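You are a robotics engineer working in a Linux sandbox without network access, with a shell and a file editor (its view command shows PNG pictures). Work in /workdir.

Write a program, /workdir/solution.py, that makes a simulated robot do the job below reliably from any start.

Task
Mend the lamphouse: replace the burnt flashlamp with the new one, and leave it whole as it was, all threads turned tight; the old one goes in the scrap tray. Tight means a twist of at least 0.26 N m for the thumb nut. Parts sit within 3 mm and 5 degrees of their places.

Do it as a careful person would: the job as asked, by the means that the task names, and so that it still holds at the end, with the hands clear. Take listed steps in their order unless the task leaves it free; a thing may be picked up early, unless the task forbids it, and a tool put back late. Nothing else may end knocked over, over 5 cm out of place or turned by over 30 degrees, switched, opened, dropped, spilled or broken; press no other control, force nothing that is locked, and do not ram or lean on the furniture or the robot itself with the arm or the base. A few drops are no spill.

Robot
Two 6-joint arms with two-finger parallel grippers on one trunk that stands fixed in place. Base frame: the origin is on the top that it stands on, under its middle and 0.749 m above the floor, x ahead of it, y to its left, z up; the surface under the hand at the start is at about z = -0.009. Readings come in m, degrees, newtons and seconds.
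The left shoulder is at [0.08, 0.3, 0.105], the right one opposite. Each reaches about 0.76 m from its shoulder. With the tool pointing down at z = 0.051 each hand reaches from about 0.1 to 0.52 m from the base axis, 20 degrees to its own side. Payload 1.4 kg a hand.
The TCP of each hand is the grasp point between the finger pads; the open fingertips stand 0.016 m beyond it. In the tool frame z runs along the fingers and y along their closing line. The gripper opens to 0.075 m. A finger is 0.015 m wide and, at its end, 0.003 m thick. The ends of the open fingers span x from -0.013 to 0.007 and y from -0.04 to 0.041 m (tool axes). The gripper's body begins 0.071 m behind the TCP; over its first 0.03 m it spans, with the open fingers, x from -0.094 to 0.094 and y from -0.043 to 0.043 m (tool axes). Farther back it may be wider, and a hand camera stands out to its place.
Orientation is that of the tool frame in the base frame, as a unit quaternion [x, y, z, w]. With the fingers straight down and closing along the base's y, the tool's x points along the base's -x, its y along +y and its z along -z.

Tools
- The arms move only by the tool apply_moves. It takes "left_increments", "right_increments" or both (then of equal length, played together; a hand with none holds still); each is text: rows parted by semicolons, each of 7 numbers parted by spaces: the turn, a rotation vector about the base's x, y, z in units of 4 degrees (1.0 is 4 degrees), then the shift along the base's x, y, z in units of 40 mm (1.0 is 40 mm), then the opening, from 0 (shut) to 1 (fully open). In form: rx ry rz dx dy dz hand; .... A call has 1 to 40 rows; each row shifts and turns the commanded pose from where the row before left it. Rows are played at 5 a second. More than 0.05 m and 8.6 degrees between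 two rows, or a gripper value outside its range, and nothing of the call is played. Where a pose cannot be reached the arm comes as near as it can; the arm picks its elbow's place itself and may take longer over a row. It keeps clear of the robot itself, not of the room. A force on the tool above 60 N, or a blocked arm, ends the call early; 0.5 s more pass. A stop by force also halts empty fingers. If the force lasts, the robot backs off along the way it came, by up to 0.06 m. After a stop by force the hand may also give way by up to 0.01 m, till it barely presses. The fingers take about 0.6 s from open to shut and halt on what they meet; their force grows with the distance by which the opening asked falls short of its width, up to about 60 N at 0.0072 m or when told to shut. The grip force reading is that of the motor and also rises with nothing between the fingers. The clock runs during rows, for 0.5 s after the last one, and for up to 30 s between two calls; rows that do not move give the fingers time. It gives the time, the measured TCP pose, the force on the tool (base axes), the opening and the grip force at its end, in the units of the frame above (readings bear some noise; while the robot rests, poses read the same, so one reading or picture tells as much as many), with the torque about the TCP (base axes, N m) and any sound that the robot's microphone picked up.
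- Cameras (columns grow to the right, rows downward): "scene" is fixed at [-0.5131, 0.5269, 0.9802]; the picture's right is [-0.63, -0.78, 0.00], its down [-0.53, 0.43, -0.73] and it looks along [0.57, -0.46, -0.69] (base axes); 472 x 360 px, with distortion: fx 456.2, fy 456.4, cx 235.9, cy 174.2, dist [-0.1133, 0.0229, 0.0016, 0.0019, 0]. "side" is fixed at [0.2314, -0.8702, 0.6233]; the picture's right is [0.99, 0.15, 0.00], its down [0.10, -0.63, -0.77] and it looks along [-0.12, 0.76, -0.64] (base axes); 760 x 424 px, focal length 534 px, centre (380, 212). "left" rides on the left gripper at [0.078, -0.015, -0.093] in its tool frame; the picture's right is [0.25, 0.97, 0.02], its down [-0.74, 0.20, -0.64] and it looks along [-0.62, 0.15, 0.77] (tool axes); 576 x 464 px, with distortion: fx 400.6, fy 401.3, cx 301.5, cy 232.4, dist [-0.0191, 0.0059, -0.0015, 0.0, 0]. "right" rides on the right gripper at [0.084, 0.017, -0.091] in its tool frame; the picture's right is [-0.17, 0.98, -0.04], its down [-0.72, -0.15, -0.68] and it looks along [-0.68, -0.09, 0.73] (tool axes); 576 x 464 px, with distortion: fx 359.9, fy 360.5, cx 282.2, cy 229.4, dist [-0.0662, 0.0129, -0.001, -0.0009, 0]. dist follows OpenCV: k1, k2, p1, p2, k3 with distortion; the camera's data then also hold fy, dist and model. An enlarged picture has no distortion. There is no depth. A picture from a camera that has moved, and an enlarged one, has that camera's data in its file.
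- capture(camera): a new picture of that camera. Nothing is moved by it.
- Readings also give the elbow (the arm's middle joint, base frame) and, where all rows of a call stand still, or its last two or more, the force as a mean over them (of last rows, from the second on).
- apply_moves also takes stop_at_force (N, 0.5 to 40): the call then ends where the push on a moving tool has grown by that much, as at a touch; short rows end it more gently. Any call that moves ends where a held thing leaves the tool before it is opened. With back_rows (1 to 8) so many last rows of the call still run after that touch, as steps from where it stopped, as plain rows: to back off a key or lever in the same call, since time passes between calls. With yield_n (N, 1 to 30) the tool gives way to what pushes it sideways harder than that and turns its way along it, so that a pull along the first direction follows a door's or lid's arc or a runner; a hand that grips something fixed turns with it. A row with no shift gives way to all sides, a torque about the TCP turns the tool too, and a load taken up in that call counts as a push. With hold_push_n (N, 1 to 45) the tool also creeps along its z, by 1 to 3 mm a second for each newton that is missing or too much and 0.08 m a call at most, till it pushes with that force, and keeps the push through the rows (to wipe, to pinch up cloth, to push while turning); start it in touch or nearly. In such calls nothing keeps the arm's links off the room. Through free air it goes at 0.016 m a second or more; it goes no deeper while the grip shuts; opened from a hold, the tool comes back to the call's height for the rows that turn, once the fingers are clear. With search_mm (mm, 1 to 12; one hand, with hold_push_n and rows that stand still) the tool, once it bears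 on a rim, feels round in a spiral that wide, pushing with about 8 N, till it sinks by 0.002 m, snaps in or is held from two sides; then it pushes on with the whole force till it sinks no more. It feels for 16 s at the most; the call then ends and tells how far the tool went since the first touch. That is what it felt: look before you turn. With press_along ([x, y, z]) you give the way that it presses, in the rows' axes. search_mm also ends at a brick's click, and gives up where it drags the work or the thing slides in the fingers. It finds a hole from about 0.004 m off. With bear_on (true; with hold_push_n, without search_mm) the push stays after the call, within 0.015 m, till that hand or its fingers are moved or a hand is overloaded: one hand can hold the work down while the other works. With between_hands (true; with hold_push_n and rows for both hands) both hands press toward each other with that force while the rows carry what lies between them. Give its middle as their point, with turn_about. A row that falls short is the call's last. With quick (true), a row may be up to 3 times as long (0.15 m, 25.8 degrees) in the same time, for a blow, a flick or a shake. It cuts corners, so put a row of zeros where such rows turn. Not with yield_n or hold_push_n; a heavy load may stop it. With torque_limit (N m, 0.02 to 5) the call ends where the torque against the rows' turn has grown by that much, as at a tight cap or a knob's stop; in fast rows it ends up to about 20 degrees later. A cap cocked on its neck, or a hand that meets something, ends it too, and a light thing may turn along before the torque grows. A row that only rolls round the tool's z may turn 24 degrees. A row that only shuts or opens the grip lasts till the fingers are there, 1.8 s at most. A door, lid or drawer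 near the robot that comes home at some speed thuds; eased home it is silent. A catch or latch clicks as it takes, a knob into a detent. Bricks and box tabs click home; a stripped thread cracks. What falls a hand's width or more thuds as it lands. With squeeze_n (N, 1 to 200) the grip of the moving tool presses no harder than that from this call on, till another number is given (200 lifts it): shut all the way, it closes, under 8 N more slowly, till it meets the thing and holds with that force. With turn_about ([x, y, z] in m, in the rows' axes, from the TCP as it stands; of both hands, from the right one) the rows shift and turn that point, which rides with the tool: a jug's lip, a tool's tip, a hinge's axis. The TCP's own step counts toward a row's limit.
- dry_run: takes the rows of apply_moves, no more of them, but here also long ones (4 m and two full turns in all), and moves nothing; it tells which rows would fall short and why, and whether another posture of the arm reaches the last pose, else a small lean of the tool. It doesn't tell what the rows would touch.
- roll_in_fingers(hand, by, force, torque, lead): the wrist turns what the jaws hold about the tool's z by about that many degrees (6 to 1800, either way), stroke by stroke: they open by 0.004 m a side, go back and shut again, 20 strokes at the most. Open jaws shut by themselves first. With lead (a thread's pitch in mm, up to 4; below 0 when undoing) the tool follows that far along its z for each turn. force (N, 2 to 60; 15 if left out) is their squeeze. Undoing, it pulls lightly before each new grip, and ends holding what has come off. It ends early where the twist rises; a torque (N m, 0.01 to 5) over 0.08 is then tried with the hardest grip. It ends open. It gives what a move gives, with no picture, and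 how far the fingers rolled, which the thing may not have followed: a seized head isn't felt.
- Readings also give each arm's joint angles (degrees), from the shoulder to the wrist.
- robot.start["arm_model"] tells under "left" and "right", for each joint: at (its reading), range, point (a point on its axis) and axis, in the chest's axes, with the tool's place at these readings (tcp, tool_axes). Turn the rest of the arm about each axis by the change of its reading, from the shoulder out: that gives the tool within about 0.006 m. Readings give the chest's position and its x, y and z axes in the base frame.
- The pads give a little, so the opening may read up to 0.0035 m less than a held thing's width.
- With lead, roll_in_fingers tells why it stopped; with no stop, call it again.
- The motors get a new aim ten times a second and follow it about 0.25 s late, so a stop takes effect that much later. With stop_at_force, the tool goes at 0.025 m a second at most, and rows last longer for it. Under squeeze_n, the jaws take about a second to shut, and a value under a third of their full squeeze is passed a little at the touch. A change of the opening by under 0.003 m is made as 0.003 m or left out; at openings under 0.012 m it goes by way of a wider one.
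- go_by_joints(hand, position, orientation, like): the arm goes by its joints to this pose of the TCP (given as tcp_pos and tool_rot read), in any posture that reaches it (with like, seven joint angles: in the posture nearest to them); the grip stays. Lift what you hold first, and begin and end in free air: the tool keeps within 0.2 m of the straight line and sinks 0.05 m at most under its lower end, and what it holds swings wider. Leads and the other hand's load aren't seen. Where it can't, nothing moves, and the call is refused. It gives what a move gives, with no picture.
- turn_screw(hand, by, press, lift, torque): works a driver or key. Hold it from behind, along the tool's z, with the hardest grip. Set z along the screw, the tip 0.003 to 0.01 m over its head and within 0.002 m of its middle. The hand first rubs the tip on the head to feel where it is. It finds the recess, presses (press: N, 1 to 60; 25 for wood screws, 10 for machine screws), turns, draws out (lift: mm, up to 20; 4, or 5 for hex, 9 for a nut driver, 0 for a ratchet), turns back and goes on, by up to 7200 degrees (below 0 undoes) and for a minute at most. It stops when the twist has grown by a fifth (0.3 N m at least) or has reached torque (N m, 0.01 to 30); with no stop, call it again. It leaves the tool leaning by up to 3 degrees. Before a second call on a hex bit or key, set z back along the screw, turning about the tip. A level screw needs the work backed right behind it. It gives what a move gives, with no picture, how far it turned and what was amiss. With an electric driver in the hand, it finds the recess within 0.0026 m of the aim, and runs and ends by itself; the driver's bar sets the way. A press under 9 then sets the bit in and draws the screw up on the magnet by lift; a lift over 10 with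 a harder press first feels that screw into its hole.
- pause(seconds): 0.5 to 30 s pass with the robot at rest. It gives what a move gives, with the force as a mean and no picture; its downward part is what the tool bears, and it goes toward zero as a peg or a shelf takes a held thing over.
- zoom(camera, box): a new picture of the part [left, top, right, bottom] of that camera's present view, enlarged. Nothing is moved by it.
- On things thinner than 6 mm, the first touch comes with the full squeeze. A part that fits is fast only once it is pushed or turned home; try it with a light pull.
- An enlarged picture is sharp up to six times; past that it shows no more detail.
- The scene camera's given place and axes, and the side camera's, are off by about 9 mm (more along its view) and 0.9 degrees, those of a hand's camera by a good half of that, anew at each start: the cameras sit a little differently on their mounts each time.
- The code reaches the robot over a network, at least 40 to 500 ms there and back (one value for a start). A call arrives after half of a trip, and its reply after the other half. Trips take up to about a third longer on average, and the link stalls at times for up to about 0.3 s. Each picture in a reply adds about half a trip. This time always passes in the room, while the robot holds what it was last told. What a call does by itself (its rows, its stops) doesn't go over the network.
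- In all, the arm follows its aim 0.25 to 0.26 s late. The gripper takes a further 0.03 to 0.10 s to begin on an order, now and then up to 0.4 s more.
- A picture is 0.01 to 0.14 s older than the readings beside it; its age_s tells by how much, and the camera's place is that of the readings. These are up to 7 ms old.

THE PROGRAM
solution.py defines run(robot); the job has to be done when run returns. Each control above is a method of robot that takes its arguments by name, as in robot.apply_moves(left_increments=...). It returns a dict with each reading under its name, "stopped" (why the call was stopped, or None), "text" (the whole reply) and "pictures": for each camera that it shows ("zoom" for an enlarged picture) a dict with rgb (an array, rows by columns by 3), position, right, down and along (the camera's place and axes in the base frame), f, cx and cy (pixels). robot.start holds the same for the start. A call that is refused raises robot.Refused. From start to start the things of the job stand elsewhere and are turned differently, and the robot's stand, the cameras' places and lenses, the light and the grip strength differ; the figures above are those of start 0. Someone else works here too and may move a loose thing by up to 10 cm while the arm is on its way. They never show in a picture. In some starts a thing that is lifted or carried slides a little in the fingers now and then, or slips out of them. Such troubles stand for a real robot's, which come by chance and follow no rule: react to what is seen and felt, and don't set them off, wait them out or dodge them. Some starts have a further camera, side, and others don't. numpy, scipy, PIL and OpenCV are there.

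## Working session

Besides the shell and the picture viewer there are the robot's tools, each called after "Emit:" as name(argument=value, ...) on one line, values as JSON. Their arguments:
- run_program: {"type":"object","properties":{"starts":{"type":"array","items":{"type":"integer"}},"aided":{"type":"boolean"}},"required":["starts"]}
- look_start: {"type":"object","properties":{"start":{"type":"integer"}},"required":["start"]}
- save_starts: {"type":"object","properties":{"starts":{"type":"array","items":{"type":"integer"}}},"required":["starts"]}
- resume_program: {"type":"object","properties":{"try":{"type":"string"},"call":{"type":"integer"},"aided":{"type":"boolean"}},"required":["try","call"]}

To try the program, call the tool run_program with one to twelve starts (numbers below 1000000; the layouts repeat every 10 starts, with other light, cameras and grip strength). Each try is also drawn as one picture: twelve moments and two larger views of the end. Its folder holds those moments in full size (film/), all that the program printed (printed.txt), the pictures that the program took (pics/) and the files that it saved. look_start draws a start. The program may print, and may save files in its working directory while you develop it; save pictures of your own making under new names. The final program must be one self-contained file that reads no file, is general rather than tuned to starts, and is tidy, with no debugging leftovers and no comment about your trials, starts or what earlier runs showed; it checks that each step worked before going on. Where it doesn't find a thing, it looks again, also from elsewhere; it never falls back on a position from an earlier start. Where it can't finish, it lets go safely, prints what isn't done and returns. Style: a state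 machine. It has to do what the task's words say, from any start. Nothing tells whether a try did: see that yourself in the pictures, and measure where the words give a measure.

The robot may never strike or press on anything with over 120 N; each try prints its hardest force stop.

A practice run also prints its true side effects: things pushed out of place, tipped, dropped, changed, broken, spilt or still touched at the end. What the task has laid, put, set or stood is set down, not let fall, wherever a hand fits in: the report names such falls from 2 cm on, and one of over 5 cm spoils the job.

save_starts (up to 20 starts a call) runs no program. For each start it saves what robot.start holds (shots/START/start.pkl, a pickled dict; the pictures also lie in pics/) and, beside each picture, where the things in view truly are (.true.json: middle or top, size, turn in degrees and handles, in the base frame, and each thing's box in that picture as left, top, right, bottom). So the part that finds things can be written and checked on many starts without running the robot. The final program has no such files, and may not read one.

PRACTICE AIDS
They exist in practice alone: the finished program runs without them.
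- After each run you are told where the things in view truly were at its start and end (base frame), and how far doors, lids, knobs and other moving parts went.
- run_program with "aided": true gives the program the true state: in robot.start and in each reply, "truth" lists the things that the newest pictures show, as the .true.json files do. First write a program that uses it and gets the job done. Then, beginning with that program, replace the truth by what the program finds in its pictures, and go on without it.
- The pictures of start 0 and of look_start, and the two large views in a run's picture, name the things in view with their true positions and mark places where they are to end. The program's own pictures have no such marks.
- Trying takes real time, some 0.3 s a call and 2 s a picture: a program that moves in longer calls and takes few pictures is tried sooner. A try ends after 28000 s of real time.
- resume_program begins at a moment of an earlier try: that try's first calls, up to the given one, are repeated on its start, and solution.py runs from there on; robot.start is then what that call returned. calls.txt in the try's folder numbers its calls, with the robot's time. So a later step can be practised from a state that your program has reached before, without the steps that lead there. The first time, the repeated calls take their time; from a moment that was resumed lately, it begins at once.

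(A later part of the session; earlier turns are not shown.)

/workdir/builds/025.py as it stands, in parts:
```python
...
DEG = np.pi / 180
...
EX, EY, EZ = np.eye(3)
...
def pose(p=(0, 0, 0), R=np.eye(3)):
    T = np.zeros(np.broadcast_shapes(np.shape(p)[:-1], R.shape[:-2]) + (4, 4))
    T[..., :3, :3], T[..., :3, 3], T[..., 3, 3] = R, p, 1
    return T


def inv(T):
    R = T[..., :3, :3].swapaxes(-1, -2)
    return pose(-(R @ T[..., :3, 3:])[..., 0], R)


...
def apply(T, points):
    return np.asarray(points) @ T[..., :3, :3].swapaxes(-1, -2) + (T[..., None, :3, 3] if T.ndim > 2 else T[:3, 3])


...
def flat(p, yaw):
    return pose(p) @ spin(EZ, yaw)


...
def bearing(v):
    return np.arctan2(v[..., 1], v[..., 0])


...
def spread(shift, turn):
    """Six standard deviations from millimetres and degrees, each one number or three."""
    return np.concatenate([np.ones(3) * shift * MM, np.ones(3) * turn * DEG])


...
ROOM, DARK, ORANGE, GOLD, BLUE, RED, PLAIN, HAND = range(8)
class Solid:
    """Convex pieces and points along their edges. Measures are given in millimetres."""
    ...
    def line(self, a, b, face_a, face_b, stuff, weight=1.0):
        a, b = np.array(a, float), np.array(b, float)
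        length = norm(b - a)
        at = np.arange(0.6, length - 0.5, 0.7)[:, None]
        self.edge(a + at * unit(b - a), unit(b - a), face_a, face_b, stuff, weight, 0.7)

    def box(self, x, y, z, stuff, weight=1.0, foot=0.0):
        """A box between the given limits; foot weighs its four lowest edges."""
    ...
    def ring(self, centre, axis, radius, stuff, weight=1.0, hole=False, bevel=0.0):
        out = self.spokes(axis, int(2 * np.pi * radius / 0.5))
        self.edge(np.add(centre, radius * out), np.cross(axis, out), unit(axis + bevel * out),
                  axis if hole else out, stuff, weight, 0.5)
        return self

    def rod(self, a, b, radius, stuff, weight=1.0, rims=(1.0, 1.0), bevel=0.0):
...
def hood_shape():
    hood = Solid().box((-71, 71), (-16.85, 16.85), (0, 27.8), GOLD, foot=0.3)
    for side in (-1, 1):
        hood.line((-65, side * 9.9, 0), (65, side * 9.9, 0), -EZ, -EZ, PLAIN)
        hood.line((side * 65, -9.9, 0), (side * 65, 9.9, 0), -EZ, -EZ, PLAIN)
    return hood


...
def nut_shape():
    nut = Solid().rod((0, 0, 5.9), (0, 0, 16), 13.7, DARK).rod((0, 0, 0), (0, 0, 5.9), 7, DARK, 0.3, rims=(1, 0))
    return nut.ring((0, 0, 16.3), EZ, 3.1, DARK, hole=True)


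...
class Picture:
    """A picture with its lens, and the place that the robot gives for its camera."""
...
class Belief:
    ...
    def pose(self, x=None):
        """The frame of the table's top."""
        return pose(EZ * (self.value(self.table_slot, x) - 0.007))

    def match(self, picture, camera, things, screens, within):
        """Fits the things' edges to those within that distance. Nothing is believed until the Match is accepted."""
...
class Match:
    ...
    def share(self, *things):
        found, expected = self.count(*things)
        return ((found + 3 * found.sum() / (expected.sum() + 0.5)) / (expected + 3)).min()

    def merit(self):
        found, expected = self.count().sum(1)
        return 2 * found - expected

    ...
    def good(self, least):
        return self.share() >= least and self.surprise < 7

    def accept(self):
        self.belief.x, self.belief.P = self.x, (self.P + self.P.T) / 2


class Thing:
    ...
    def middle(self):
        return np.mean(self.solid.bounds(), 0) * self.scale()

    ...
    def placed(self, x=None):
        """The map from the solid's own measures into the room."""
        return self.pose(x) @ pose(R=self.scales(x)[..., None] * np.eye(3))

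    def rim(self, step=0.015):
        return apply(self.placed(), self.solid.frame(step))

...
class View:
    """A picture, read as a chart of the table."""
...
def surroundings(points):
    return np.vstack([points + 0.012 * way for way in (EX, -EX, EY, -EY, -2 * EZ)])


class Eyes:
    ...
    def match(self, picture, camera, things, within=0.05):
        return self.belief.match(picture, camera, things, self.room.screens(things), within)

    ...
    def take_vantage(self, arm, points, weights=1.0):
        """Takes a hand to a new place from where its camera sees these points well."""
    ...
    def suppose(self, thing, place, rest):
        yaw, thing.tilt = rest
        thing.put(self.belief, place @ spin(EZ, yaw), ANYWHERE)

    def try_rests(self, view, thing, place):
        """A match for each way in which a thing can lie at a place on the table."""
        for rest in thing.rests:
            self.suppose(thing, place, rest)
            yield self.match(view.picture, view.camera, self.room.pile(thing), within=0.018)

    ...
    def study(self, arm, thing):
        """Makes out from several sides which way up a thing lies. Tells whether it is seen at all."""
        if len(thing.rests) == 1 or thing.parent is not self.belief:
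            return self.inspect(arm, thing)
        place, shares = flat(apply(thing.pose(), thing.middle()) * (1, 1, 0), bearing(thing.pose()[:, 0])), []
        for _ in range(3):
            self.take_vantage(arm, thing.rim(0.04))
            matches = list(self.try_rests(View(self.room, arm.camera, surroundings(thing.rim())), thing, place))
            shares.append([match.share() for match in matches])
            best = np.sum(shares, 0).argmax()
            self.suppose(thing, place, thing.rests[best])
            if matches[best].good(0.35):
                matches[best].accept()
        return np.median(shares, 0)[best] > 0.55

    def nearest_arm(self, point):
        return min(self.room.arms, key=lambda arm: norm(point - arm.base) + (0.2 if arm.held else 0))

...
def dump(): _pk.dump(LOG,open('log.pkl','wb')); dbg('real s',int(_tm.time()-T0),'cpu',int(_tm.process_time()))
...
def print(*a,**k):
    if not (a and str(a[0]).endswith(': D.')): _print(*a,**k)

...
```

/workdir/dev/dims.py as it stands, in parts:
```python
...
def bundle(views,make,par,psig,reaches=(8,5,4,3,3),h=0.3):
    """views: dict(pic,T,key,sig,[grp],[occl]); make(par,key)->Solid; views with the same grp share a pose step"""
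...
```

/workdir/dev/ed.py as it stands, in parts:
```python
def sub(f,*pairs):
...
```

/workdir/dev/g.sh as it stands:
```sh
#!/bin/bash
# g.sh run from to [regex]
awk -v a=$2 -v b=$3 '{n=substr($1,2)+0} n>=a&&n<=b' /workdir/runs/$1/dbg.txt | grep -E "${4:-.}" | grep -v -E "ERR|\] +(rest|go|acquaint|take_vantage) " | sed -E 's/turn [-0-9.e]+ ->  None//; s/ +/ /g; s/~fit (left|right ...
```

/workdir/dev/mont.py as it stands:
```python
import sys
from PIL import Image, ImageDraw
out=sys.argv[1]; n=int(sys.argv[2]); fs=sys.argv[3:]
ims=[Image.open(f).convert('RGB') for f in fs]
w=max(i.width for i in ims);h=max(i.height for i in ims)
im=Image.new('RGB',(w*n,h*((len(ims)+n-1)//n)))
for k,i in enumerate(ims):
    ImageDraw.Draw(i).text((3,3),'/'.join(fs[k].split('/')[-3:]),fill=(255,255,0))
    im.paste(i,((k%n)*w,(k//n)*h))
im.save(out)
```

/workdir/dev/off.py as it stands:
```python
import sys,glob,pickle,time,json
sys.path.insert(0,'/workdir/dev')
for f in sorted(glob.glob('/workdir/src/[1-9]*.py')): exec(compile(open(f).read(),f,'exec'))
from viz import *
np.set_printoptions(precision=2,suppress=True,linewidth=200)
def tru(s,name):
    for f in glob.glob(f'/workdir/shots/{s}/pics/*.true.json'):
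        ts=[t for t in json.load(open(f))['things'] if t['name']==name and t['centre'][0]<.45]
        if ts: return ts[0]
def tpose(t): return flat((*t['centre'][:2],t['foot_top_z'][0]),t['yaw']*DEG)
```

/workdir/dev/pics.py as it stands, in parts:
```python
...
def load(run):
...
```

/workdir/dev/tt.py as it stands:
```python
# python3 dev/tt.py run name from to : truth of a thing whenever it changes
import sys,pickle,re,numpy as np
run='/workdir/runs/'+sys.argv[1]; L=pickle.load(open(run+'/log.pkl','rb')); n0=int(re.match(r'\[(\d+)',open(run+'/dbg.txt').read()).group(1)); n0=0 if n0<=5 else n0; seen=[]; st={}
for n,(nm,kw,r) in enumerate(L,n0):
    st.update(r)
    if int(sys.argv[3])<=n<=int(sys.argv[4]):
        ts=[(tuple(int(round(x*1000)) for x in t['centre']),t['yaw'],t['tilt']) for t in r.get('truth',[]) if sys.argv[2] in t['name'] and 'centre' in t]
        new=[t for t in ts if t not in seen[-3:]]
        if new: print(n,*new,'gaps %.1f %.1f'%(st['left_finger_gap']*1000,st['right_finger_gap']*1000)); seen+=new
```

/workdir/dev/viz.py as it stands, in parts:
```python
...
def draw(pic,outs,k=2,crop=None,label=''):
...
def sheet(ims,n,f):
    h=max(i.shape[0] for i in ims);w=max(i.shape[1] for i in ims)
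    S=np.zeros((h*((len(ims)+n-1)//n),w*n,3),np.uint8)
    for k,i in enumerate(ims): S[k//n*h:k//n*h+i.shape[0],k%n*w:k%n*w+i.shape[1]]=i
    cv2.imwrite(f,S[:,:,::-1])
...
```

```bash
cd /workdir/dev; cat > t22.py <<'E'
from off import *
import io,os
LAB={40:{186:90,306:90,397:180,559:180,607:180},41:{197:41,374:90,446:0,608:90,658:0},42:{251:90,348:180},43:{233:180,329:90,413:90,539:90,583:90,632:0},45:{234:180,345:41,436:0,556:90},
46:{194:180,299:180,370:0,499:0,717:90,767:0},47:{215:180,341:0,466:90,591:180,1211:180},48:{223:180,335:180,428:0,535:0,592:0},49:{269:90},61:{447:90,534:90,684:0,892:41}}
if not os.path.exists('/workdir/cases/all.pkl'):
    import zlib; A=[]
    for s,d in LAB.items():
        got=pickle.load(open(f'/workdir/cases/025_start{s}.pkl','rb'))
        for i in range(0,len(got),3):
            if got[i+2][0] in d: A.append((s,got[i+2][0],d[got[i+2][0]],[(n,zlib.compress(b,1),dd,f) for n,b,dd,f in got[i:i+3]]))
        os.remove(f'/workdir/cases/025_start{s}.pkl')
    pickle.dump(A,open('/workdir/cases/all.pkl','wb'))
import zlib
A=pickle.load(open('/workdir/cases/all.pkl','rb'))
class U(pickle.Unpickler):
    def persistent_load(s,k): return None if k in('robot','nothing') else globals()[k]
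def case(e):
    n,b,d,f=e; eyes,thing,place,cam=U(io.BytesIO(zlib.decompress(b))).load()
    v=View.__new__(View); v.room=eyes.room; v.camera=cam; v.picture=Picture(dict(d,rgb=cv2.imread(f)[:,:,::-1]),cam.lens.gain)
    thing.solid=hood_shape() if 'hood' in thing.name else nut_shape()
    return eyes,thing,place,v
if __name__=='__main__':
    ims=[]
    for s,n,lab,es in A:
        if len(sys.argv)>2 and f'{s}:{n}' not in sys.argv[2:]: continue
        sh=[];me=[]
        for e in es:
            eyes,thing,place,v=case(e)
            if sys.argv[1] not in thing.name: break
            ms=list(eyes.try_rests(v,thing,place)); sh.append([m.share() for m in ms]); me.append([m.merit() for m in ms])
            ti=np.abs(np.round(thing.rests[:,1]/DEG)); k=max(np.flatnonzero(ti==lab),key=lambda k:ms[k].merit())
            if len(sys.argv)>2: ims.append(draw(v.picture,ms[k].lines,576/v.picture.size[0],label=f'{s}:{e[0]} {ms[k].share():.2f}'))
        else:
            sh=np.mean(sh,0); me=np.mean(me,0); ok=ti==lab
            print(s,n,'true',lab,'share %.2f vs %.2f (%d)'%(sh[ok].max(),sh[~ok].max(),ti[~ok][sh[~ok].argmax()]),'merit %.1f vs %.1f (%d)'%(me[ok].max(),me[~ok].max(),ti[~ok][me[~ok].argmax()]),me if len(me)<5 else '')
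    if ims: sheet(ims,3,'/workdir/view/m.png')
E
python3 t22.py hood; python3 t22.py nut; du -sh ../cases
```

```text
40 397 true 180 share 0.78 vs 0.87 (0) merit 38.7 vs 40.1 (0) [40.07  7.64 10.64 38.65]
40 559 true 180 share 0.69 vs 0.67 (0) merit 31.7 vs 22.8 (0) [ 22.78 -12.23   0.68  31.66]
40 607 true 180 share 0.71 vs 0.86 (0) merit 34.9 vs 40.0 (0) [39.99 -0.06  1.83 34.92]
41 446 true 0 share 0.93 vs 0.54 (180) merit 41.7 vs 14.7 (180) [41.67 -0.21  2.02 14.71]
41 608 true 90 share 0.89 vs 0.58 (180) merit 40.2 vs 10.8 (180) [ 4.65 38.07 40.19 10.75]
41 658 true 0 share 0.87 vs 0.61 (180) merit 35.9 vs 17.1 (180) [35.9   6.63  6.98 17.12]
43 413 true 90 share 0.85 vs 0.32 (0) merit 40.4 vs -7.9 (0) [ -7.88  36.61  40.41 -26.05]
43 539 true 90 share 0.88 vs 0.43 (180) merit 42.8 vs 0.7 (180) [-9.   31.82 42.84  0.72]
43 583 true 90 share 0.90 vs 0.51 (180) merit 42.4 vs 5.9 (180) [ 4.04 27.72 42.4   5.9 ]
43 632 true 0 share 0.91 vs 0.63 (180) merit 40.9 vs 21.3 (180) [40.91  0.81  1.91 21.27]
45 436 true 0 share 0.74 vs 0.48 (180) merit 31.5 vs 9.9 (180) [31.46 -3.06 -1.08  9.9 ]
45 556 true 90 share 0.73 vs 0.41 (180) merit 30.2 vs 1.4 (180) [-2.   30.23 13.5   1.44]
46 370 true 0 share 0.96 vs 0.65 (90) merit 42.8 vs 17.3 (90) [42.77 14.76 17.34 14.82]
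46 499 true 0 share 0.86 vs 0.48 (180) merit 36.6 vs 5.2 (180) [ 36.62   0.87 -17.41   5.18]
47 466 true 90 share 0.86 vs 0.45 (0) merit 42.5 vs 1.7 (0) [ 1.69 30.3  42.52  1.27]
47 591 true 180 share 0.73 vs 0.91 (0) merit 37.7 vs 43.0 (0) [42.98 12.27 -0.3  37.67]
47 1211 true 180 share 0.72 vs 0.86 (0) merit 36.0 vs 43.0 (0) [43.01 -0.12 -2.55 36.04]
48 428 true 0 share 0.65 vs 0.50 (90) merit 21.2 vs 5.9 (90) [ 21.2   -1.82   5.86 -23.  ]
48 535 true 0 share 0.89 vs 0.63 (90) merit 36.7 vs 21.0 (180) [36.66  4.63 14.22 20.99]
48 592 true 0 share 0.97 vs 0.65 (180) merit 45.9 vs 22.1 (180) [45.93  3.11  8.41 22.12]
61 534 true 90 share 0.71 vs 0.52 (180) merit 27.0 vs 7.5 (180) [-11.66  27.01  14.34   7.47]
61 684 true 0 share 0.94 vs 0.64 (180) merit 38.8 vs 15.6 (180) [38.81  5.45  6.97 15.63]
40 186 true 90 share 0.80 vs 0.47 (41) merit 27.3 vs 1.6 (41) 
40 306 true 90 share 0.85 vs 0.31 (41) merit 27.0 vs -7.2 (41) 
41 197 true 41 share 0.90 vs 0.40 (90) merit 26.9 vs -2.5 (0) 
41 374 true 90 share 0.81 vs 0.47 (41) merit 22.3 vs 2.1 (41) 
42 251 true 90 share 0.80 vs 0.38 (41) merit 26.0 vs 0.9 (41) 
42 348 true 180 share 0.91 vs 0.74 (0) merit 24.2 vs 17.4 (0) 
43 233 true 180 share 0.92 vs 0.78 (0) merit 25.5 vs 20.0 (0) 
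43 329 true 90 share 0.83 vs 0.36 (41) merit 24.5 vs -5.3 (180) 
45 234 true 180 share 0.93 vs 0.80 (0) merit 25.8 vs 21.8 (0) 
45 345 true 41 share 0.89 vs 0.39 (90) merit 27.4 vs -4.9 (180) 
46 194 true 180 share 0.75 vs 0.79 (0) merit 18.2 vs 22.2 (0) 
46 299 true 180 share 0.89 vs 0.69 (0) merit 24.5 vs 14.6 (0) 
46 717 true 90 share 0.78 vs 0.34 (41) merit 24.9 vs -5.2 (41) 
46 767 true 0 share 0.96 vs 0.55 (180) merit 29.8 vs 4.4 (41) 
47 215 true 180 share 0.92 vs 0.78 (0) merit 25.5 vs 21.1 (0) 
47 341 true 0 share 0.85 vs 0.48 (180) merit 23.4 vs 3.1 (180) 
48 223 true 180 share 0.86 vs 0.87 (0) merit 23.2 vs 24.6 (0) 
48 335 true 180 share 0.91 vs 0.78 (0) merit 19.7 vs 16.0 (0) 
49 269 true 90 share 0.70 vs 0.30 (41) merit 17.7 vs -11.3 (41) 
61 447 true 90 share 0.83 vs 0.42 (41) merit 27.2 vs -1.5 (41) 
61 892 true 41 share 0.86 vs 0.42 (0) merit 24.5 vs -1.8 (90) 
57M	../cases
```

```bash
cd /workdir/dev; rm -f ../view/m.png; python3 t22.py " " 47:591 46:194 48:223; cat dims.py | head -40
```

```text
46 194 true 180 share 0.75 vs 0.79 (0) merit 18.2 vs 22.2 (0) 
47 591 true 180 share 0.73 vs 0.91 (0) merit 37.7 vs 43.0 (0) [42.98 12.27 -0.3  37.67]
48 223 true 180 share 0.86 vs 0.87 (0) merit 23.2 vs 24.6 (0) 
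from off import *
from scipy.spatial import cKDTree
def dim_slopes(o,T,base,pert):
    eye=np.linalg.inv(T)[:3,3]; r0=base.edges_from(eye); r1=pert.edges_from(eye)
    i0=np.unique(r0[:,15]); i1=np.unique(r1[:,15])
    if len(i0)!=len(i1): return np.zeros(o.count)
    k0=np.searchsorted(i0,o.edge); k1=np.searchsorted(i1,r1[:,15])
    _,j=cKDTree(np.column_stack([r1[:,:3],k1])).query(np.column_stack([o.local,k0]))
    d=r1[j,:3]-o.local; d-=r1[j,3:6]*(d*r1[j,3:6]).sum(1)[:,None]
    return ((o.picture.project(apply(T,o.local+d))-o.pixels)*o.normal).sum(1)
def bundle(views,make,par,psig,reaches=(8,5,4,3,3),h=0.3):
    """views: dict(pic,T,key,sig,[grp],[occl]); make(par,key)->Solid; views with the same grp share a pose step"""
    names=list(par); p0=np.array([par[n] for n in names],float); p=p0.copy()
    ps=np.array([psig.get(n,psig['*']) for n in names]); grps=[]
    for i,v in enumerate(views):
        v.setdefault('grp',i); v.setdefault('T0',v['T'].copy()); v.setdefault('d',np.zeros(6))
        if v['grp'] not in grps: grps.append(v['grp'])
    D=len(p)+6*len(grps)
    for reach in reaches:
        cache={}
        for v in views:
            if v['key'] not in cache: cache[v['key']]=[make(dict(zip(names,p+d)),v['key']) for d in np.vstack([np.zeros(len(p)),np.eye(len(p))*h])]
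        Js=[];outs=[];z=np.zeros(D); z[:len(p)]=(p-p0)/ps
        for v in views:
            ss=cache[v['key']]; T=v['T']
            o=Outline(v['pic'],ss[0],T,[(ss[0],T)]+v.get('occl',[])); v['o']=o
            if not o.count: continue
            o.search(reach*o.blur); J=np.zeros((o.count,D)); g=len(p)+6*grps.index(v['grp'])
            for k in range(len(p)): J[:,k]=dim_slopes(o,T,ss[0],ss[k+1])/h*ps[k]
            J[:,g:g+6]=o.slopes(np.moveaxis((T@nudge(np.diag(1e-3*v['sig']))-T)/1e-3,0,-1)[:3]); z[g:g+6]=v['d']/v['sig']
            o.place=o.place/o.blur; Js.append(J/o.blur);outs.append(o)
        cat=lambda n: np.concatenate([getattr(o,n) for o in outs]); J=np.vstack(Js)
        step,tr=align(J,cat('place'),cat('strength'),cat('weight')*.5,-z,np.zeros((1,D)),np.geomspace(max(reach/3,1),0.9,8))
        p=p+step[:len(p)]*ps
        for v in views:
            g=len(p)+6*grps.index(v['grp']); v['d']=v['d']+step[g:g+6]*v['sig']; v['T']=v['T0']@nudge(v['d'])
    C=np.linalg.inv((J.T*tr)@J+np.eye(D))
    print('support %.3f'%np.mean([np.average(o.support(),weights=o.weight) for o in outs]),', '.join(f'{n}={x:.2f}~{s:.2f}' for n,x,s in zip(names,p,np.sqrt(np.diag(C))[:len(p)]*ps)))
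    return dict(zip(names,p))
SH={'lamphouse':body_shape(),'lamp cradle':cradle_shape(),'new flashlamp':lamp_shape(),'burnt flashlamp':lamp_shape(),'reflector hood':hood_shape(),'clamp plate':plate_shape(),'first thumb nut':nut_shape(),'second thumb nut':nut_shape()}
```

View /workdir/view/m.png

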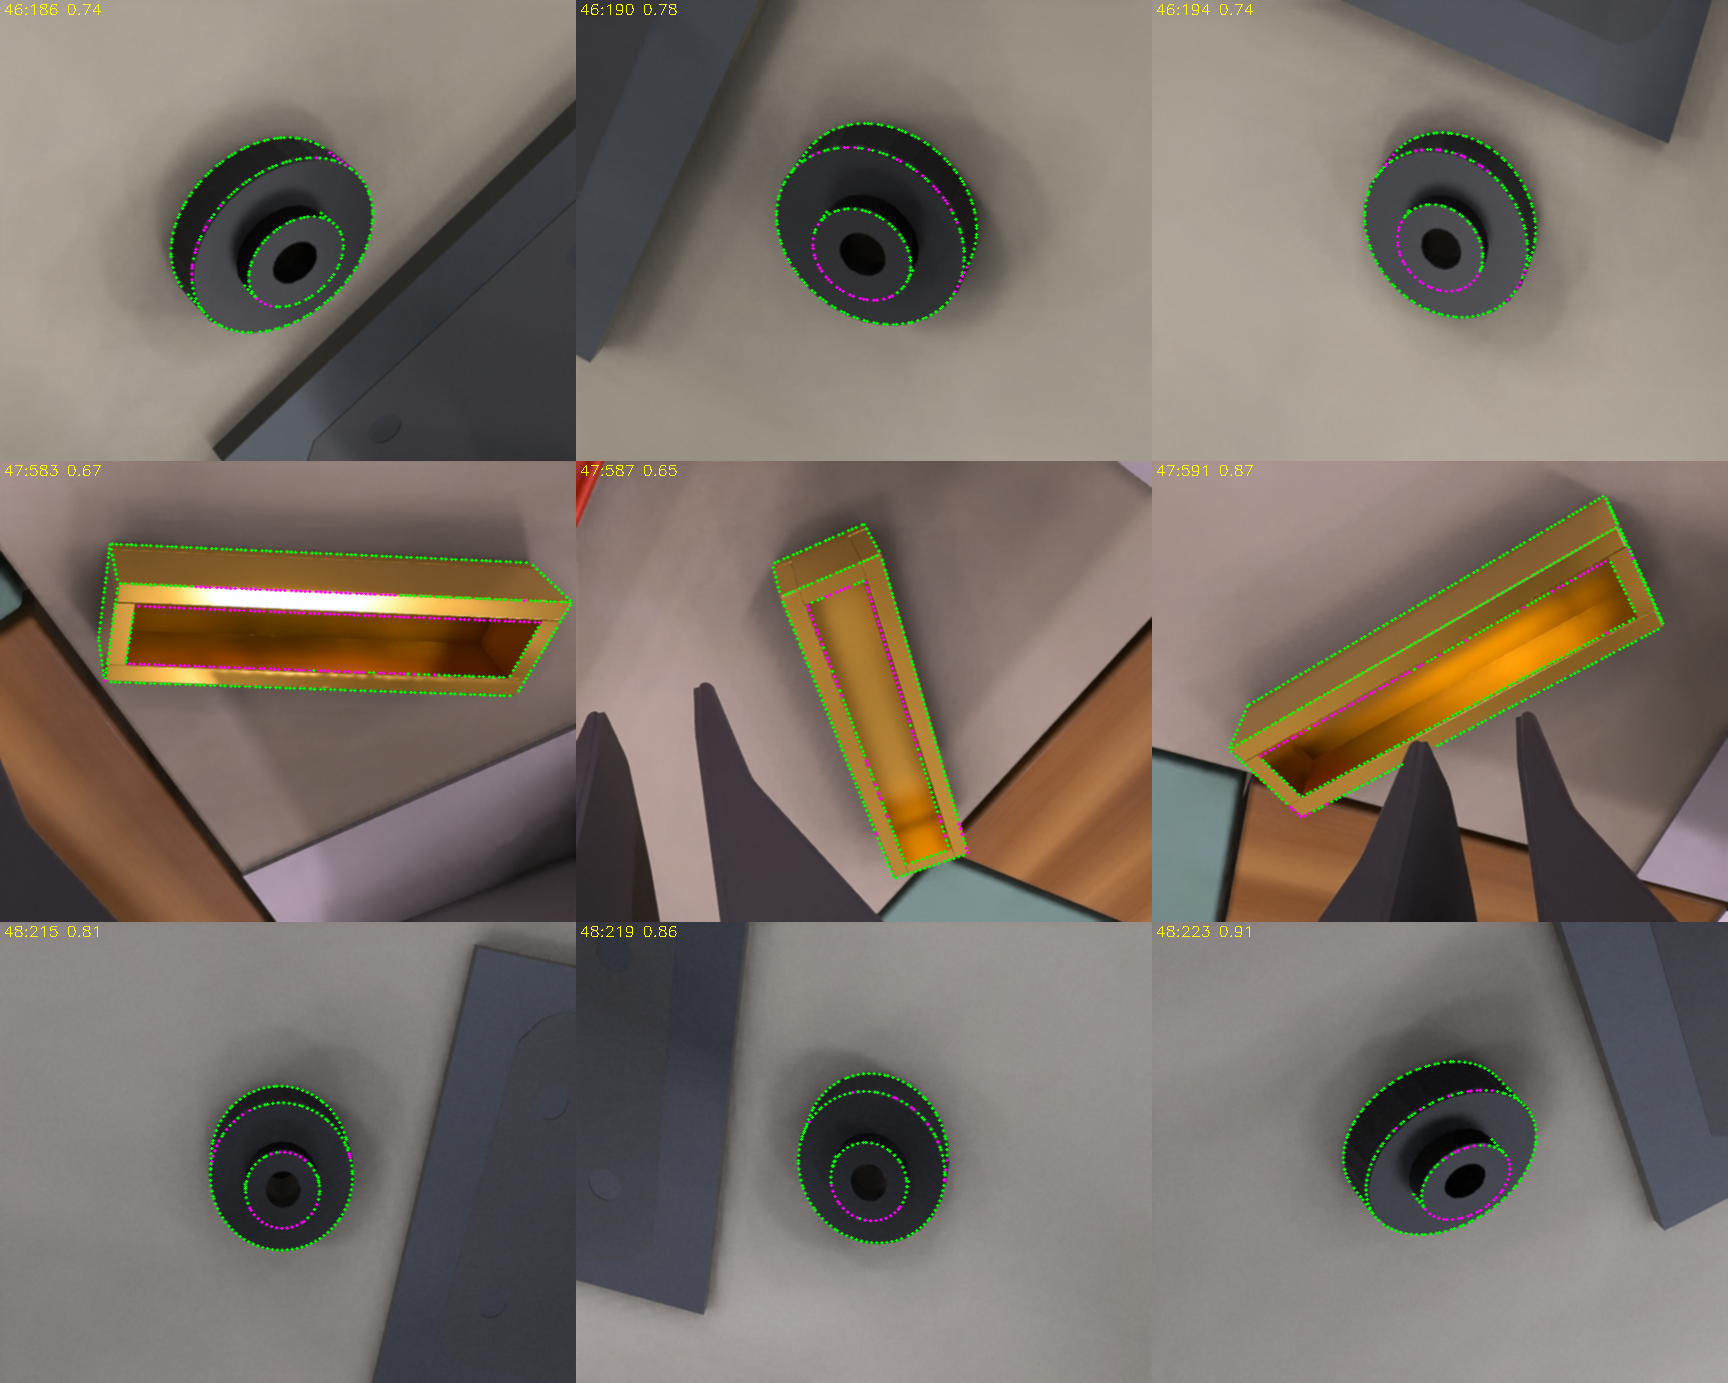

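```bash
cd /workdir/dev; cat > t23.py <<'E'
from t22 import *
from dims import bundle
def views(name,labs):
    V=[]
    for s,n,lab,es in A:
        for e in es:
            if lab not in labs: break
            eyes,thing,place,v=case(e)
            if name not in thing.name: break
            ms=list(eyes.try_rests(v,thing,place)); ti=np.abs(np.round(thing.rests[:,1]/DEG)); k=max(np.flatnonzero(ti==lab),key=lambda k:ms[k].merit())
            eyes.suppose(thing,place,thing.rests[k]); ms[k].accept()
            V.append(dict(pic=v.picture,T=inv(v.camera.pose())@thing.placed(),key=name,sig=spread(1,1)))
    return V
def hood(p,k):
    h=Solid().box((-71,71),(-16.85,16.85),(p['z0'],27.8),GOLD,foot=.3)
    for s in(-1,1):
        h.line((-64,s*p['w'],p['z0']),(64,s*p['w'],p['z0']),-EZ,-EZ,PLAIN); h.line((s*p['l'],-10,p['z0']),(s*p['l'],10,p['z0']),-EZ,-EZ,PLAIN)
    return h
bundle(views('hood',[180]),hood,dict(w=10.4,l=65,z0=0),{'*':1})
def nut(p,k):
    n=Solid().rod((0,0,p['h']),(0,0,16),13.7,DARK).rod((0,0,p['z0']),(0,0,p['h']),p['r'],DARK,.5,rims=(1,0))
    return n.ring((0,0,16.3),EZ,3.1,DARK,hole=True).ring((0,0,p['z1']),-EZ,p['rh'],DARK,hole=True)
bundle(views('nut',[180,90,41]),nut,dict(h=5.9,z0=0,r=7,z1=-.1,rh=3.1),{'*':1})
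E
python3 t23.py
```

```text
support 0.951 w=10.69~0.04, l=65.05~0.06, z0=0.31~0.13
support 0.926 h=5.81~0.03, z0=0.49~0.04, r=6.89~0.03, z1=0.38~0.05, rh=3.24~0.03
```

```bash
cd /workdir/dev; cat ed.py; python3 - <<'E'
exec(open('/workdir/dev/ed.py').read())
sub('25','''        hood.line((-65, side * 9.9, 0), (65, side * 9.9, 0), -EZ, -EZ, PLAIN)
        hood.line((side * 65, -9.9, 0), (side * 65, 9.9, 0), -EZ, -EZ, PLAIN)''','''        hood.line((-65, side * 10.7, 0), (65, side * 10.7, 0), -EZ, -EZ, PLAIN)
        hood.line((side * 65, -10.7, 0), (side * 65, 10.7, 0), -EZ, -EZ, PLAIN)''',
'''    return nut.ring((0, 0, 16.3), EZ, 3.1, DARK, hole=True)''','''    return nut.ring((0, 0, 16.3), EZ, 3.1, DARK, hole=True).ring((0, 0, 0.2), -EZ, 3.2, DARK, 2, hole=True)''')
E
python3 t22.py hood | grep -E "true (0|180)" | cut -c1-70; python3 t22.py nut
```

```text
def sub(f,*pairs):
    import glob
    f=glob.glob('/workdir/src/'+f+'*')[0] if '/' not in f else f
    s=open(f).read()
    for a,b in zip(pairs[::2],pairs[1::2]):
        if isinstance(a,tuple):
            assert s.count(a[0])==1,(f,a[0],s.count(a[0])); i=s.index(a[0]); j=s.index(a[1],i+1) if a[1] else len(s); s=s[:i]+b+s[j:]
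        else:
            assert s.count(a)==1,(f,a,s.count(a)); s=s.replace(a,b)
    open(f,'w').write(s)
40 397 true 180 share 0.95 vs 0.87 (0) merit 49.9 vs 40.1 (0) [40.07  
40 559 true 180 share 0.70 vs 0.67 (0) merit 24.0 vs 22.8 (0) [ 22.78 
40 607 true 180 share 0.95 vs 0.86 (0) merit 49.6 vs 40.0 (0) [39.99 -
41 446 true 0 share 0.93 vs 0.54 (180) merit 41.7 vs 14.5 (180) [41.67
41 658 true 0 share 0.87 vs 0.61 (180) merit 35.9 vs 17.1 (180) [35.9 
43 632 true 0 share 0.91 vs 0.63 (180) merit 40.9 vs 21.0 (180) [40.91
45 436 true 0 share 0.74 vs 0.47 (180) merit 31.5 vs 9.8 (180) [31.46 
46 370 true 0 share 0.96 vs 0.65 (90) merit 42.8 vs 18.5 (90) [42.77 1
46 499 true 0 share 0.86 vs 0.47 (180) merit 36.6 vs 4.7 (180) [ 36.62
47 591 true 180 share 0.95 vs 0.91 (0) merit 49.3 vs 43.0 (0) [42.98 1
47 1211 true 180 share 0.96 vs 0.86 (0) merit 50.2 vs 43.0 (0) [43.01 
48 428 true 0 share 0.65 vs 0.52 (180) merit 21.2 vs 8.3 (180) [21.2  
48 535 true 0 share 0.89 vs 0.62 (180) merit 36.7 vs 20.7 (180) [36.66
48 592 true 0 share 0.97 vs 0.65 (180) merit 45.9 vs 22.0 (180) [45.93
61 684 true 0 share 0.94 vs 0.64 (180) merit 38.8 vs 15.3 (180) [38.81
40 186 true 90 share 0.81 vs 0.47 (41) merit 29.0 vs 1.6 (41) 
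40 306 true 90 share 0.85 vs 0.31 (41) merit 27.0 vs -7.2 (41) 
41 197 true 41 share 0.90 vs 0.40 (90) merit 26.9 vs -2.5 (0) 
41 374 true 90 share 0.79 vs 0.47 (41) merit 25.1 vs 2.1 (41) 
42 251 true 90 share 0.84 vs 0.38 (41) merit 30.6 vs 0.9 (41) 
42 348 true 180 share 0.91 vs 0.74 (0) merit 31.3 vs 17.4 (0) 
43 233 true 180 share 0.95 vs 0.78 (0) merit 33.6 vs 20.0 (0) 
43 329 true 90 share 0.86 vs 0.36 (41) merit 28.9 vs -5.7 (41) 
45 234 true 180 share 0.95 vs 0.80 (0) merit 33.3 vs 21.8 (0) 
45 345 true 41 share 0.89 vs 0.35 (0) merit 27.4 vs -7.6 (0) 
46 194 true 180 share 0.81 vs 0.79 (0) merit 27.0 vs 22.2 (0) 
46 299 true 180 share 0.91 vs 0.69 (0) merit 32.1 vs 14.6 (0) 
46 717 true 90 share 0.78 vs 0.34 (41) merit 26.5 vs -5.2 (41) 
46 767 true 0 share 0.96 vs 0.52 (41) merit 29.8 vs 4.4 (41) 
47 215 true 180 share 0.94 vs 0.78 (0) merit 33.1 vs 21.1 (0) 
47 341 true 0 share 0.85 vs 0.46 (41) merit 23.4 vs 1.6 (41) 
48 223 true 180 share 0.87 vs 0.87 (0) merit 29.9 vs 24.6 (0) 
48 335 true 180 share 0.94 vs 0.78 (0) merit 26.9 vs 16.0 (0) 
49 269 true 90 share 0.72 vs 0.30 (41) merit 20.4 vs -11.3 (41) 
61 447 true 90 share 0.83 vs 0.42 (41) merit 29.0 vs -1.5 (41) 
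61 892 true 41 share 0.86 vs 0.43 (90) merit 24.5 vs -2.1 (90) 
```

```bash
cd /workdir; python3 - <<'E'
exec(open('/workdir/dev/ed.py').read())
sub('70',('        place, shares = flat(','    def nearest_arm'),'''        place, merits, shares = flat(apply(thing.pose(), thing.middle()) * (1, 1, 0), bearing(thing.pose()[:, 0])), 0, []
        for _ in range(3):
            self.take_vantage(arm, thing.rim(0.04))
            matches = list(self.try_rests(View(self.room, arm.camera, surroundings(thing.rim())), thing, place))
            merits = merits + np.array([match.merit() for match in matches])
            shares.append([match.share() for match in matches])
            best = merits.argmax()
            self.suppose(thing, place, thing.rests[best])
            if matches[best].good(0.35):
                matches[best].accept()
        return np.median(shares, 0)[best] > 0.55

''')
E
cat dev/tr.py | head -20; python3 dev/tr.py 025_start48 | grep -i "body" | head -20;  W=150 bash dev/g.sh 025_start48 592 700 "^[^~]*$" | head -70
```

```text
# python3 dev/tr.py run... : truth jumps of things that no hand is near, troubles, odd replies
import sys,glob,pickle,re,numpy as np
N=('lamphouse body','lamp cradle','scrap tray','leaflet','new flashlamp','burnt flashlamp','reflector hood','clamp plate','thumb nut')
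for run in [r for a in sys.argv[1:] for r in sorted(glob.glob('/workdir/runs/'+a))]:
    L=pickle.load(open(run+'/log.pkl','rb')); D=open(run+'/dbg.txt').read().splitlines(); n0=int(re.match(r'\[(\d+)',D[0]).group(1)); n0=0 if n0<=5 else n0
    ev=[]; last={}; st={}
    for n,(nm,kw,r) in enumerate(L):
        st.update(r)
        hands=[np.array(st[s+'_tcp_pos']) for s in('left','right')]
        for name in N:
            ts=[t for t in r.get('truth',[]) if t['name']==name and t['centre'][0]<.52]
            if name=='thumb nut' and len(ts)<2: ts=[]
            for i,t in enumerate(ts):
                c=np.array(t['centre']); near=min(np.linalg.norm(c-h) for h in hands); k=(name,i)
                if k in last:
                    c0,y0,near0=last[k]; dy=(t['yaw']-y0+180)%360-180; big=name in N[:4]
                    if np.linalg.norm(c-c0)>(.008 if big else .012) or (big and abs(dy)>4):
                        if big or min(near,near0)>.13: ev.append((n+n0,f'MOVE {name} {c0*1000}->{c*1000} dyaw {dy:.0f} hand {near*1000:.0f}'))
                    else: last[k]=(c0,y0,near); continue
                last[k]=(c,t['yaw'],near)
   699 MOVE lamphouse body [207.  40.  37.]->[204.  30.  37.] dyaw 0 hand 46
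   731 MOVE lamphouse body [204.  30.  37.]->[202.  22.  37.] dyaw 0 hand 44
   870 MOVE lamphouse body [202.  22.  37.]->[200.  12.  37.] dyaw 0 hand 42
   950 MOVE lamphouse body [200.  12.  37.]->[198.   4.  37.] dyaw -1 hand 47
[592] study R reflector_hood -> True tilt 0 at [ 363. -274. 11.] TRUE tilt 0 d [-5. 3. 0.]
[592] bring reflector_hood lamphouse
[592] pick R reflector_hood
[592] straddle R reflector_hood
[592] approach R reflector_hood
[599] settle R -> [ 0.1 -0.2 -0.1 -0.2 -0.1 -0.2]
[603] settle R -> [ 0.2 0.4 -0.1 -0. 0.1 0.2]
[604] clasp R reflector_hood -> gap 33.5 of 33.4
[604] adopt R reflector_hood -> hold [-12.2 0. -23.3 0. 8.1 0. ] q [ -6.7 15.4 114.1 51.7 81.5 75.4]
[606] draw_up R 0.004 12 -> True push -3.7
[607] place R lamphouse
[607] approach R lamphouse
[611] insert R
[618] settle R -> [-22.5 -1.7 -3.5 0.7 -6.4 -0.5]
[620] settle R -> [-22.4 -2. -2.6 0.5 -6.3 -0.4]
[622] settle R -> [-21.9 -1.8 -3.3 0.4 -6.2 -0.3]
[647] touch_down R -> 0.01877 push 15.6 off [-17.3 -2.1 -22.2 0.9 -6.4 -0.2]
[648] wriggle R 2 -> z 76.3
[650] touch_down R -> 0.02014 push 10.6 off [ 0.4 0.3 -20.1 0.1 -0.2 0.1]
[657] settle R -> [-21.2 -1.7 -2.7 0.6 -5.6 -0.5]
[659] settle R -> [-20.9 -2.7 0.4 0.3 -5.6 -0.2]
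[661] settle R -> [-20.8 -3.1 -0.8 0.9 -5.4 -0.2]
[662] touch_down R -> 0.01813 push 18.6 off [-19.3 -2.3 -19.7 1.2 -5.3 -0.2]
[663] wriggle R 2 -> z 75.8
[664] touch_down R -> 0.01966 push 9.5 off [ -1.3 0.5 -19.6 -0. -0.2 -0.1]
[671] settle R -> [-18.6 -0.6 -1.5 0.2 -5. -0.5]
[673] settle R -> [-18.8 -1.2 -2.3 0.5 -4.8 -0.3]
[675] settle R -> [-18.2 -3. 0.5 0.7 -4.5 -0.1]
[677] touch_down R -> 0.01786 push 14.6 off [-17.8 -2.2 -18.2 0.7 -5. -0.1]
[678] wriggle R 2 -> z 74.9
[679] touch_down R -> 0.01965 push 7.7 off [ -1.8 0.6 -19.6 -0. -0. -0. ]
[686] settle R -> [-21.8 -0.8 -0.3 0.4 -5.4 -0.6]
[688] settle R -> [-21.3 -1.6 -0.8 0.2 -5.7 -0.4]
[690] settle R -> [-21.1 -5.7 1. 1.8 -5.1 0.1]
[691] touch_down R -> 0.01919 push 13.3 off [-21.9 -4.7 -18.5 1.7 -5.1 -0.2]
[692] wriggle R 2 -> z 74.9
[693] touch_down R -> 0.02017 push 5.5 off [ -2.9 0.3 -20. -0. -0. -0. ]
[700] settle R -> [-17.3 -0.9 0.9 0. -4.4 -0.6]
```

```bash
cd /workdir; sed -n 135,253p src/50_arm.py; python3 - <<'E'
import pickle
L=pickle.load(open('runs/025_start48/log.pkl','rb'))
for n in list(range(607,626))+[647,648,649]:
    nm,kw,r=L[n]; print(n,nm,r.get('right_tcp_pos'),r.get('right_joint angles'),r.get('right_force'),r.get('stopped'))
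E
```

```text
    def note(self, read):
        self.passes(self.solve(read, self.q, read=True))

    def passes(self, q):
        self.heading = np.clip(self.heading + (q - self.q) / (0.2 * DEG), -1, 1)
        self.q = q

    def take(self, reply, lead_in=None):
        """Takes in the readings of a reply; lead_in is the way that the joints last went."""
        def reading(name):
            return reply[f"{self.side}_{name}"]

        q = self.solve(pose(reading("tcp_pos"), Rotation.from_quat(reading("tool_rot")).as_matrix()),
                       np.array(reading("joint angles"))[self.joints] * DEG, read=True)
        keep = 0.95 * np.exp(-np.abs(q - self.q).max() / (25 * DEG))
        self.belief.loosen(self.play_slot, self.PLAY * np.sqrt(1 - keep ** 2), keep)
        self.belief.loosen(self.wobble_slot, self.WOBBLE * np.sqrt(1 - keep ** 2), keep)
        self.belief.loosen(self.zero_slot, np.full(6, 0.005 * DEG))
        if lead_in is not None:
            self.passes(q - lead_in)
        self.passes(q)
        self.gap, self.twist = reading("finger_gap"), reading("ft_torque")[2]
        self.solid = finger_shape(self.gap)

    # Moves

    def rows(self, aims, gaps):
        """The text for rows of joint angles and openings, from the present aim on."""
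        T = self.read_pose(np.vstack([self.aim, aims]))
        rows = np.column_stack([rotvec(T[1:] @ inv(T[:-1])) / (4 * DEG), np.diff(T[:, :3, 3], axis=0) / 0.04,
                                np.clip(np.broadcast_to(gaps, len(aims)) / OPEN, 0, 1)])
        return {f"{self.side}_increments": "; ".join(" ".join(f"{v:.5f}" for v in row) for row in rows)}

    def play(self, aims, gaps=None, **options):
        """Plays rows of joint angles and openings. Tells why the robot stopped, or None."""
        aims = self.within_limits(np.array(aims), 0.6 * DEG)
        gaps = np.full(len(aims), self.asked if gaps is None else gaps, float)
        jump = offset(self.read_pose(self.aim), self.read_pose(aims[0])) / (3 if options.get("quick") else 1)
        more = int(max(norm(jump[:3]) / 0.045, norm(jump[3:]) / (8 * DEG)))
        aims = np.vstack([np.linspace(self.aim, aims[0], more + 2)[1:-1], aims])
        gaps = np.pad(gaps, (more, 0), constant_values=self.asked)
        for first in range(0, len(aims), 40):
            some = slice(first, first + 40)
            reply = self.robot.apply_moves(**self.rows(aims[some], gaps[some]), **options)
            last_way = aims[some][-1] - aims[some][-4:][0]
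            self.take(reply, last_way * (np.abs(last_way) > DEG))
            self.aim, self.asked = aims[some][-1], gaps[some][-1]
            if reply["stopped"] or any("out of reach" in key for key in reply):
                self.aim, self.adrift = self.q, True
                return reply["stopped"] or "out of reach"
        return None

    def refuses(self, path):
        """Whether the robot would fall short anywhere along a path of joint angles."""
        reply = self.robot.dry_run(**self.rows(path[::-1][::len(path) // 40 + 1][::-1], self.asked))
        return any("fall short" in key for key in reply)

    def reaim(self):
        """In free air: tells the robot the aim anew, as stops and rows that fall short set its own one off."""
        angles = np.zeros(7)
        angles[self.joints] = self.aim / DEG
        self.adrift, here = False, self.read_pose(self.aim)
        try:
            self.take(self.robot.go_by_joints(hand=self.side, position=here[:3, 3].tolist(), like=angles.tolist(),
                                              orientation=Rotation.from_matrix(here[:3, :3]).as_quat().tolist()))
        except self.robot.Refused:
            self.adrift = True

    def trace(self, poses):
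        """Joint angles along poses of the fingers."""
        path = self.solve(poses)
        if self.leeway(path).min() < -DEG:
            raise Trouble(f"the {self.name} can't reach")
        return path

    def upward(self, start, height):
        """Joint angles on the way up from a pose; the tool leans where the wrist can't keep it straight."""
        path = self.solve(between(start, raised(start, height), 0.008))
        path = path[self.leeway(path) > -25 * DEG]
        if not len(path):
            raise Trouble(f"the {self.name} can't reach")
        return self.within_limits(path, 2 * DEG)

    def follow(self, path, **options):
        """Goes along joint angles through free air."""
        fading = np.clip(1 - np.arange(1, len(path) + 1) / 3, 0, 1)[:, None]
        aims = path + self.sag + fading * (self.aim - self.q - self.sag)
        stopped = self.play(np.vstack([aims, path[-1] + self.sag]), **options)
        if stopped:
            raise Trouble(f"the {self.name} was stopped: {stopped}")

    def move(self, target, pace=0.015, **options):
        """Goes straight to a pose, by pace metres a row."""
        self.follow(self.trace(between(self.pose(), target, pace)), **options)

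    def steer(self, target, pace=0.005, free=True):
        """Goes straight to a pose and keeps the aim ahead by what the joints lag.

        In free air, a joint that has to turn back is relieved of its lead at once."""
        path = self.trace(between(self.pose(), target, pace, 4 * DEG))
        lead, miss = self.aim - self.q, path[-1] - self.q
        if free:
            lead = np.where((miss * (lead - self.sag) < 0) & (np.abs(miss) > 0.04 * DEG), self.sag, lead)
        stopped = self.play(np.vstack([path, path[-1]]) + np.clip(lead, -3.5 * DEG, 3.5 * DEG))
        if stopped:
            raise Trouble(f"the {self.name} was stopped: {stopped}")

    def settle(self, target, within=0.5 * MM, tries=6):
        """In free air: creeps on against the joints' friction till the fingers are over or at the target."""
        for _ in range(tries):
            miss = offset(self.pose(), target) * (1, 1, 0.5, 0.03, 0.04, 0.08)
            if max(norm(miss[:3]), norm(miss[3:])) < within:
                return
            self.steer(target)

    def grip(self, gap, **options):
        self.play([self.aim] * 2, gap, **options)


607 capture None None None None
608 dry_run None None None None
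609 apply_moves [0.2179, 0.0684, 0.1056] [67.6, 41.2, 0.0, 52.9, 85.5, 89.4, -8.8] [-0.4, -2.3, -3.0] None
610 go_by_joints [0.2182, 0.0697, 0.1061] [67.6, 41.4, 0.0, 52.4, 85.6, 89.4, -8.8] [-0.2, -1.9, -0.8] None
611 capture None None None None
612 apply_moves [0.2079, 0.0563, 0.0806] [67.9, 40.4, 0.0, 60.6, 82.4, 88.9, -8.3] [1.3, 5.2, 1.9] None
613 capture None None None None
614 apply_moves [0.2085, 0.0553, 0.0803] [67.7, 40.1, 0.0, 61.2, 81.9, 88.7, -8.4] [0.8, 6.7, 3.9] None
615 capture None None None None
616 zoom None None None None
617 apply_moves [0.2086, 0.0544, 0.0797] [67.4, 38.5, 0.0, 63.8, 79.8, 88.0, -9.0] [2.5, 7.9, 6.0] None
618 apply_moves [0.2085, 0.0543, 0.0785] [67.2, 38.4, 0.0, 64.2, 79.5, 87.4, -9.3] [2.2, 6.0, 5.6] None
619 apply_moves [0.2086, 0.0541, 0.0768] [67.1, 38.5, 0.0, 64.3, 79.4, 87.2, -9.3] [2.4, 7.7, 9.1] None
620 apply_moves [0.2086, 0.0541, 0.0765] [67.1, 38.6, 0.0, 64.3, 79.4, 87.2, -9.3] [2.1, 7.4, 13.1] None
621 apply_moves [0.2084, 0.0539, 0.0764] [67.1, 38.6, 0.0, 64.3, 79.4, 87.2, -9.1] [1.6, 8.3, 15.5] None
622 apply_moves [0.2084, 0.0538, 0.0762] [67.1, 38.6, 0.0, 64.4, 79.4, 87.3, -9.1] [2.0, 9.0, 13.5] None
623 apply_moves [0.2084, 0.0536, 0.0759] [67.2, 38.3, 0.0, 64.9, 78.9, 87.6, -8.9] [1.2, 6.8, 14.5] None
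624 apply_moves [0.2085, 0.0536, 0.0759] [67.2, 38.3, 0.0, 64.9, 78.9, 87.7, -8.9] [1.7, 9.1, 15.0] None
625 apply_moves [0.2083, 0.0538, 0.076] [67.3, 38.2, 0.0, 65.0, 78.8, 87.9, -8.7] [1.0, 6.6, 13.6] None
647 apply_moves [0.2088, 0.0527, 0.0755] [67.2, 38.1, 0.0, 65.4, 78.6, 87.8, -9.1] [0.8, 9.0, 16.1] None
648 apply_moves [0.2089, 0.0562, 0.0775] [67.3, 38.0, 0.0, 65.0, 78.3, 87.7, -8.8] [-0.4, -1.6, 1.6] None
649 apply_moves [0.2087, 0.0567, 0.077] [67.4, 38.0, 0.0, 65.0, 78.1, 87.7, -8.8] [-0.3, -1.2, 1.5] None
```

```bash
cd /workdir; rm -f view/m.png; W=150 bash dev/g.sh 025_start48 604 617 "~"; python3 dev/mont.py view/m.png 3 runs/025_start48/o0607r.jpg runs/025_start48/o0611r.jpg runs/025_start48/o0613r.jpg runs/025_start48/o0616r.jpg $(ls runs/025_start48/film/* | sed -n 7,8p); python3 dev/tt.py 025_start48 "reflector hood" 606 622 | head
```

```text
[607] ~ 0.90 z=1.7 d=1.9mm/1.9 | hood=0.90/30
[611] ~ 0.86 z=1.9 d=0.4mm/0.4 | hood=0.86/29
[611] ~ 0.69 z=1.5 d=1.2mm/0.2 | house=0.75/40 hlamp=0.53/4
[611] ~ 0.90 z=1.5 d=1.9mm/0.2 | house=0.94/39 hlamp=0.61/5
[613] ~ 0.67 z=1.9 d=0.4mm/0.7 | hood=0.67/29
[613] ~ 0.77 z=1.8 d=0.9mm/0.7 | hood=0.77/29
[613] ~ 0.67 z=1.6 d=0.9mm/0.1 | house=0.67/31 hlamp=0.65/1
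[613] ~ 0.93 z=1.7 d=3.6mm/0.2 | house=0.94/31 hlamp=0.00/0
[615] ~ 0.66 z=1.7 d=0.4mm/0.4 | hood=0.66/29
[615] ~ 0.74 z=1.1 d=0.7mm/0.7 | hood=0.74/29
[615] ~ 0.70 z=0.9 d=0.7mm/0.6 | hood=0.70/29
[615] ~ 0.62 z=1.6 d=0.3mm/0.1 | house=0.61/32 hlamp=0.79/2
[615] ~ 0.86 z=1.4 d=3.7mm/0.1 | house=0.86/32 hlamp=0.51/1
[616] ~ 0.75 z=3.1 d=0.7mm/0.3 | hood=0.75/35
[616] ~ 0.84 z=2.7 d=1.1mm/0.5 | hood=0.84/31
[616] ~ 0.52 z=2.2 d=0.3mm/0.1 | house=0.54/32 hlamp=0.51/6
[616] ~ 0.65 z=2.2 d=2.7mm/0.1 | house=0.65/32 hlamp=0.75/5
[616] ~ 0.75 z=1.8 d=2.8mm/0.1 | house=0.75/32 hlamp=0.76/4
606 ((367, -278, 17), 98.0, 1) gaps 54.7 33.5
609 ((224, 74, 94), -103.0, 7) gaps 54.7 33.5
610 ((224, 75, 95), -103.0, 7) gaps 54.7 33.5
612 ((215, 62, 68), -104.0, 4) gaps 54.7 33.5
614 ((214, 62, 68), -104.0, 4) gaps 54.7 33.5
617 ((214, 61, 68), -104.0, 4) gaps 54.7 33.5
618 ((214, 61, 68), -104.0, 3) gaps 54.7 33.5
619 ((214, 61, 66), -104.0, 2) gaps 54.7 33.5
```

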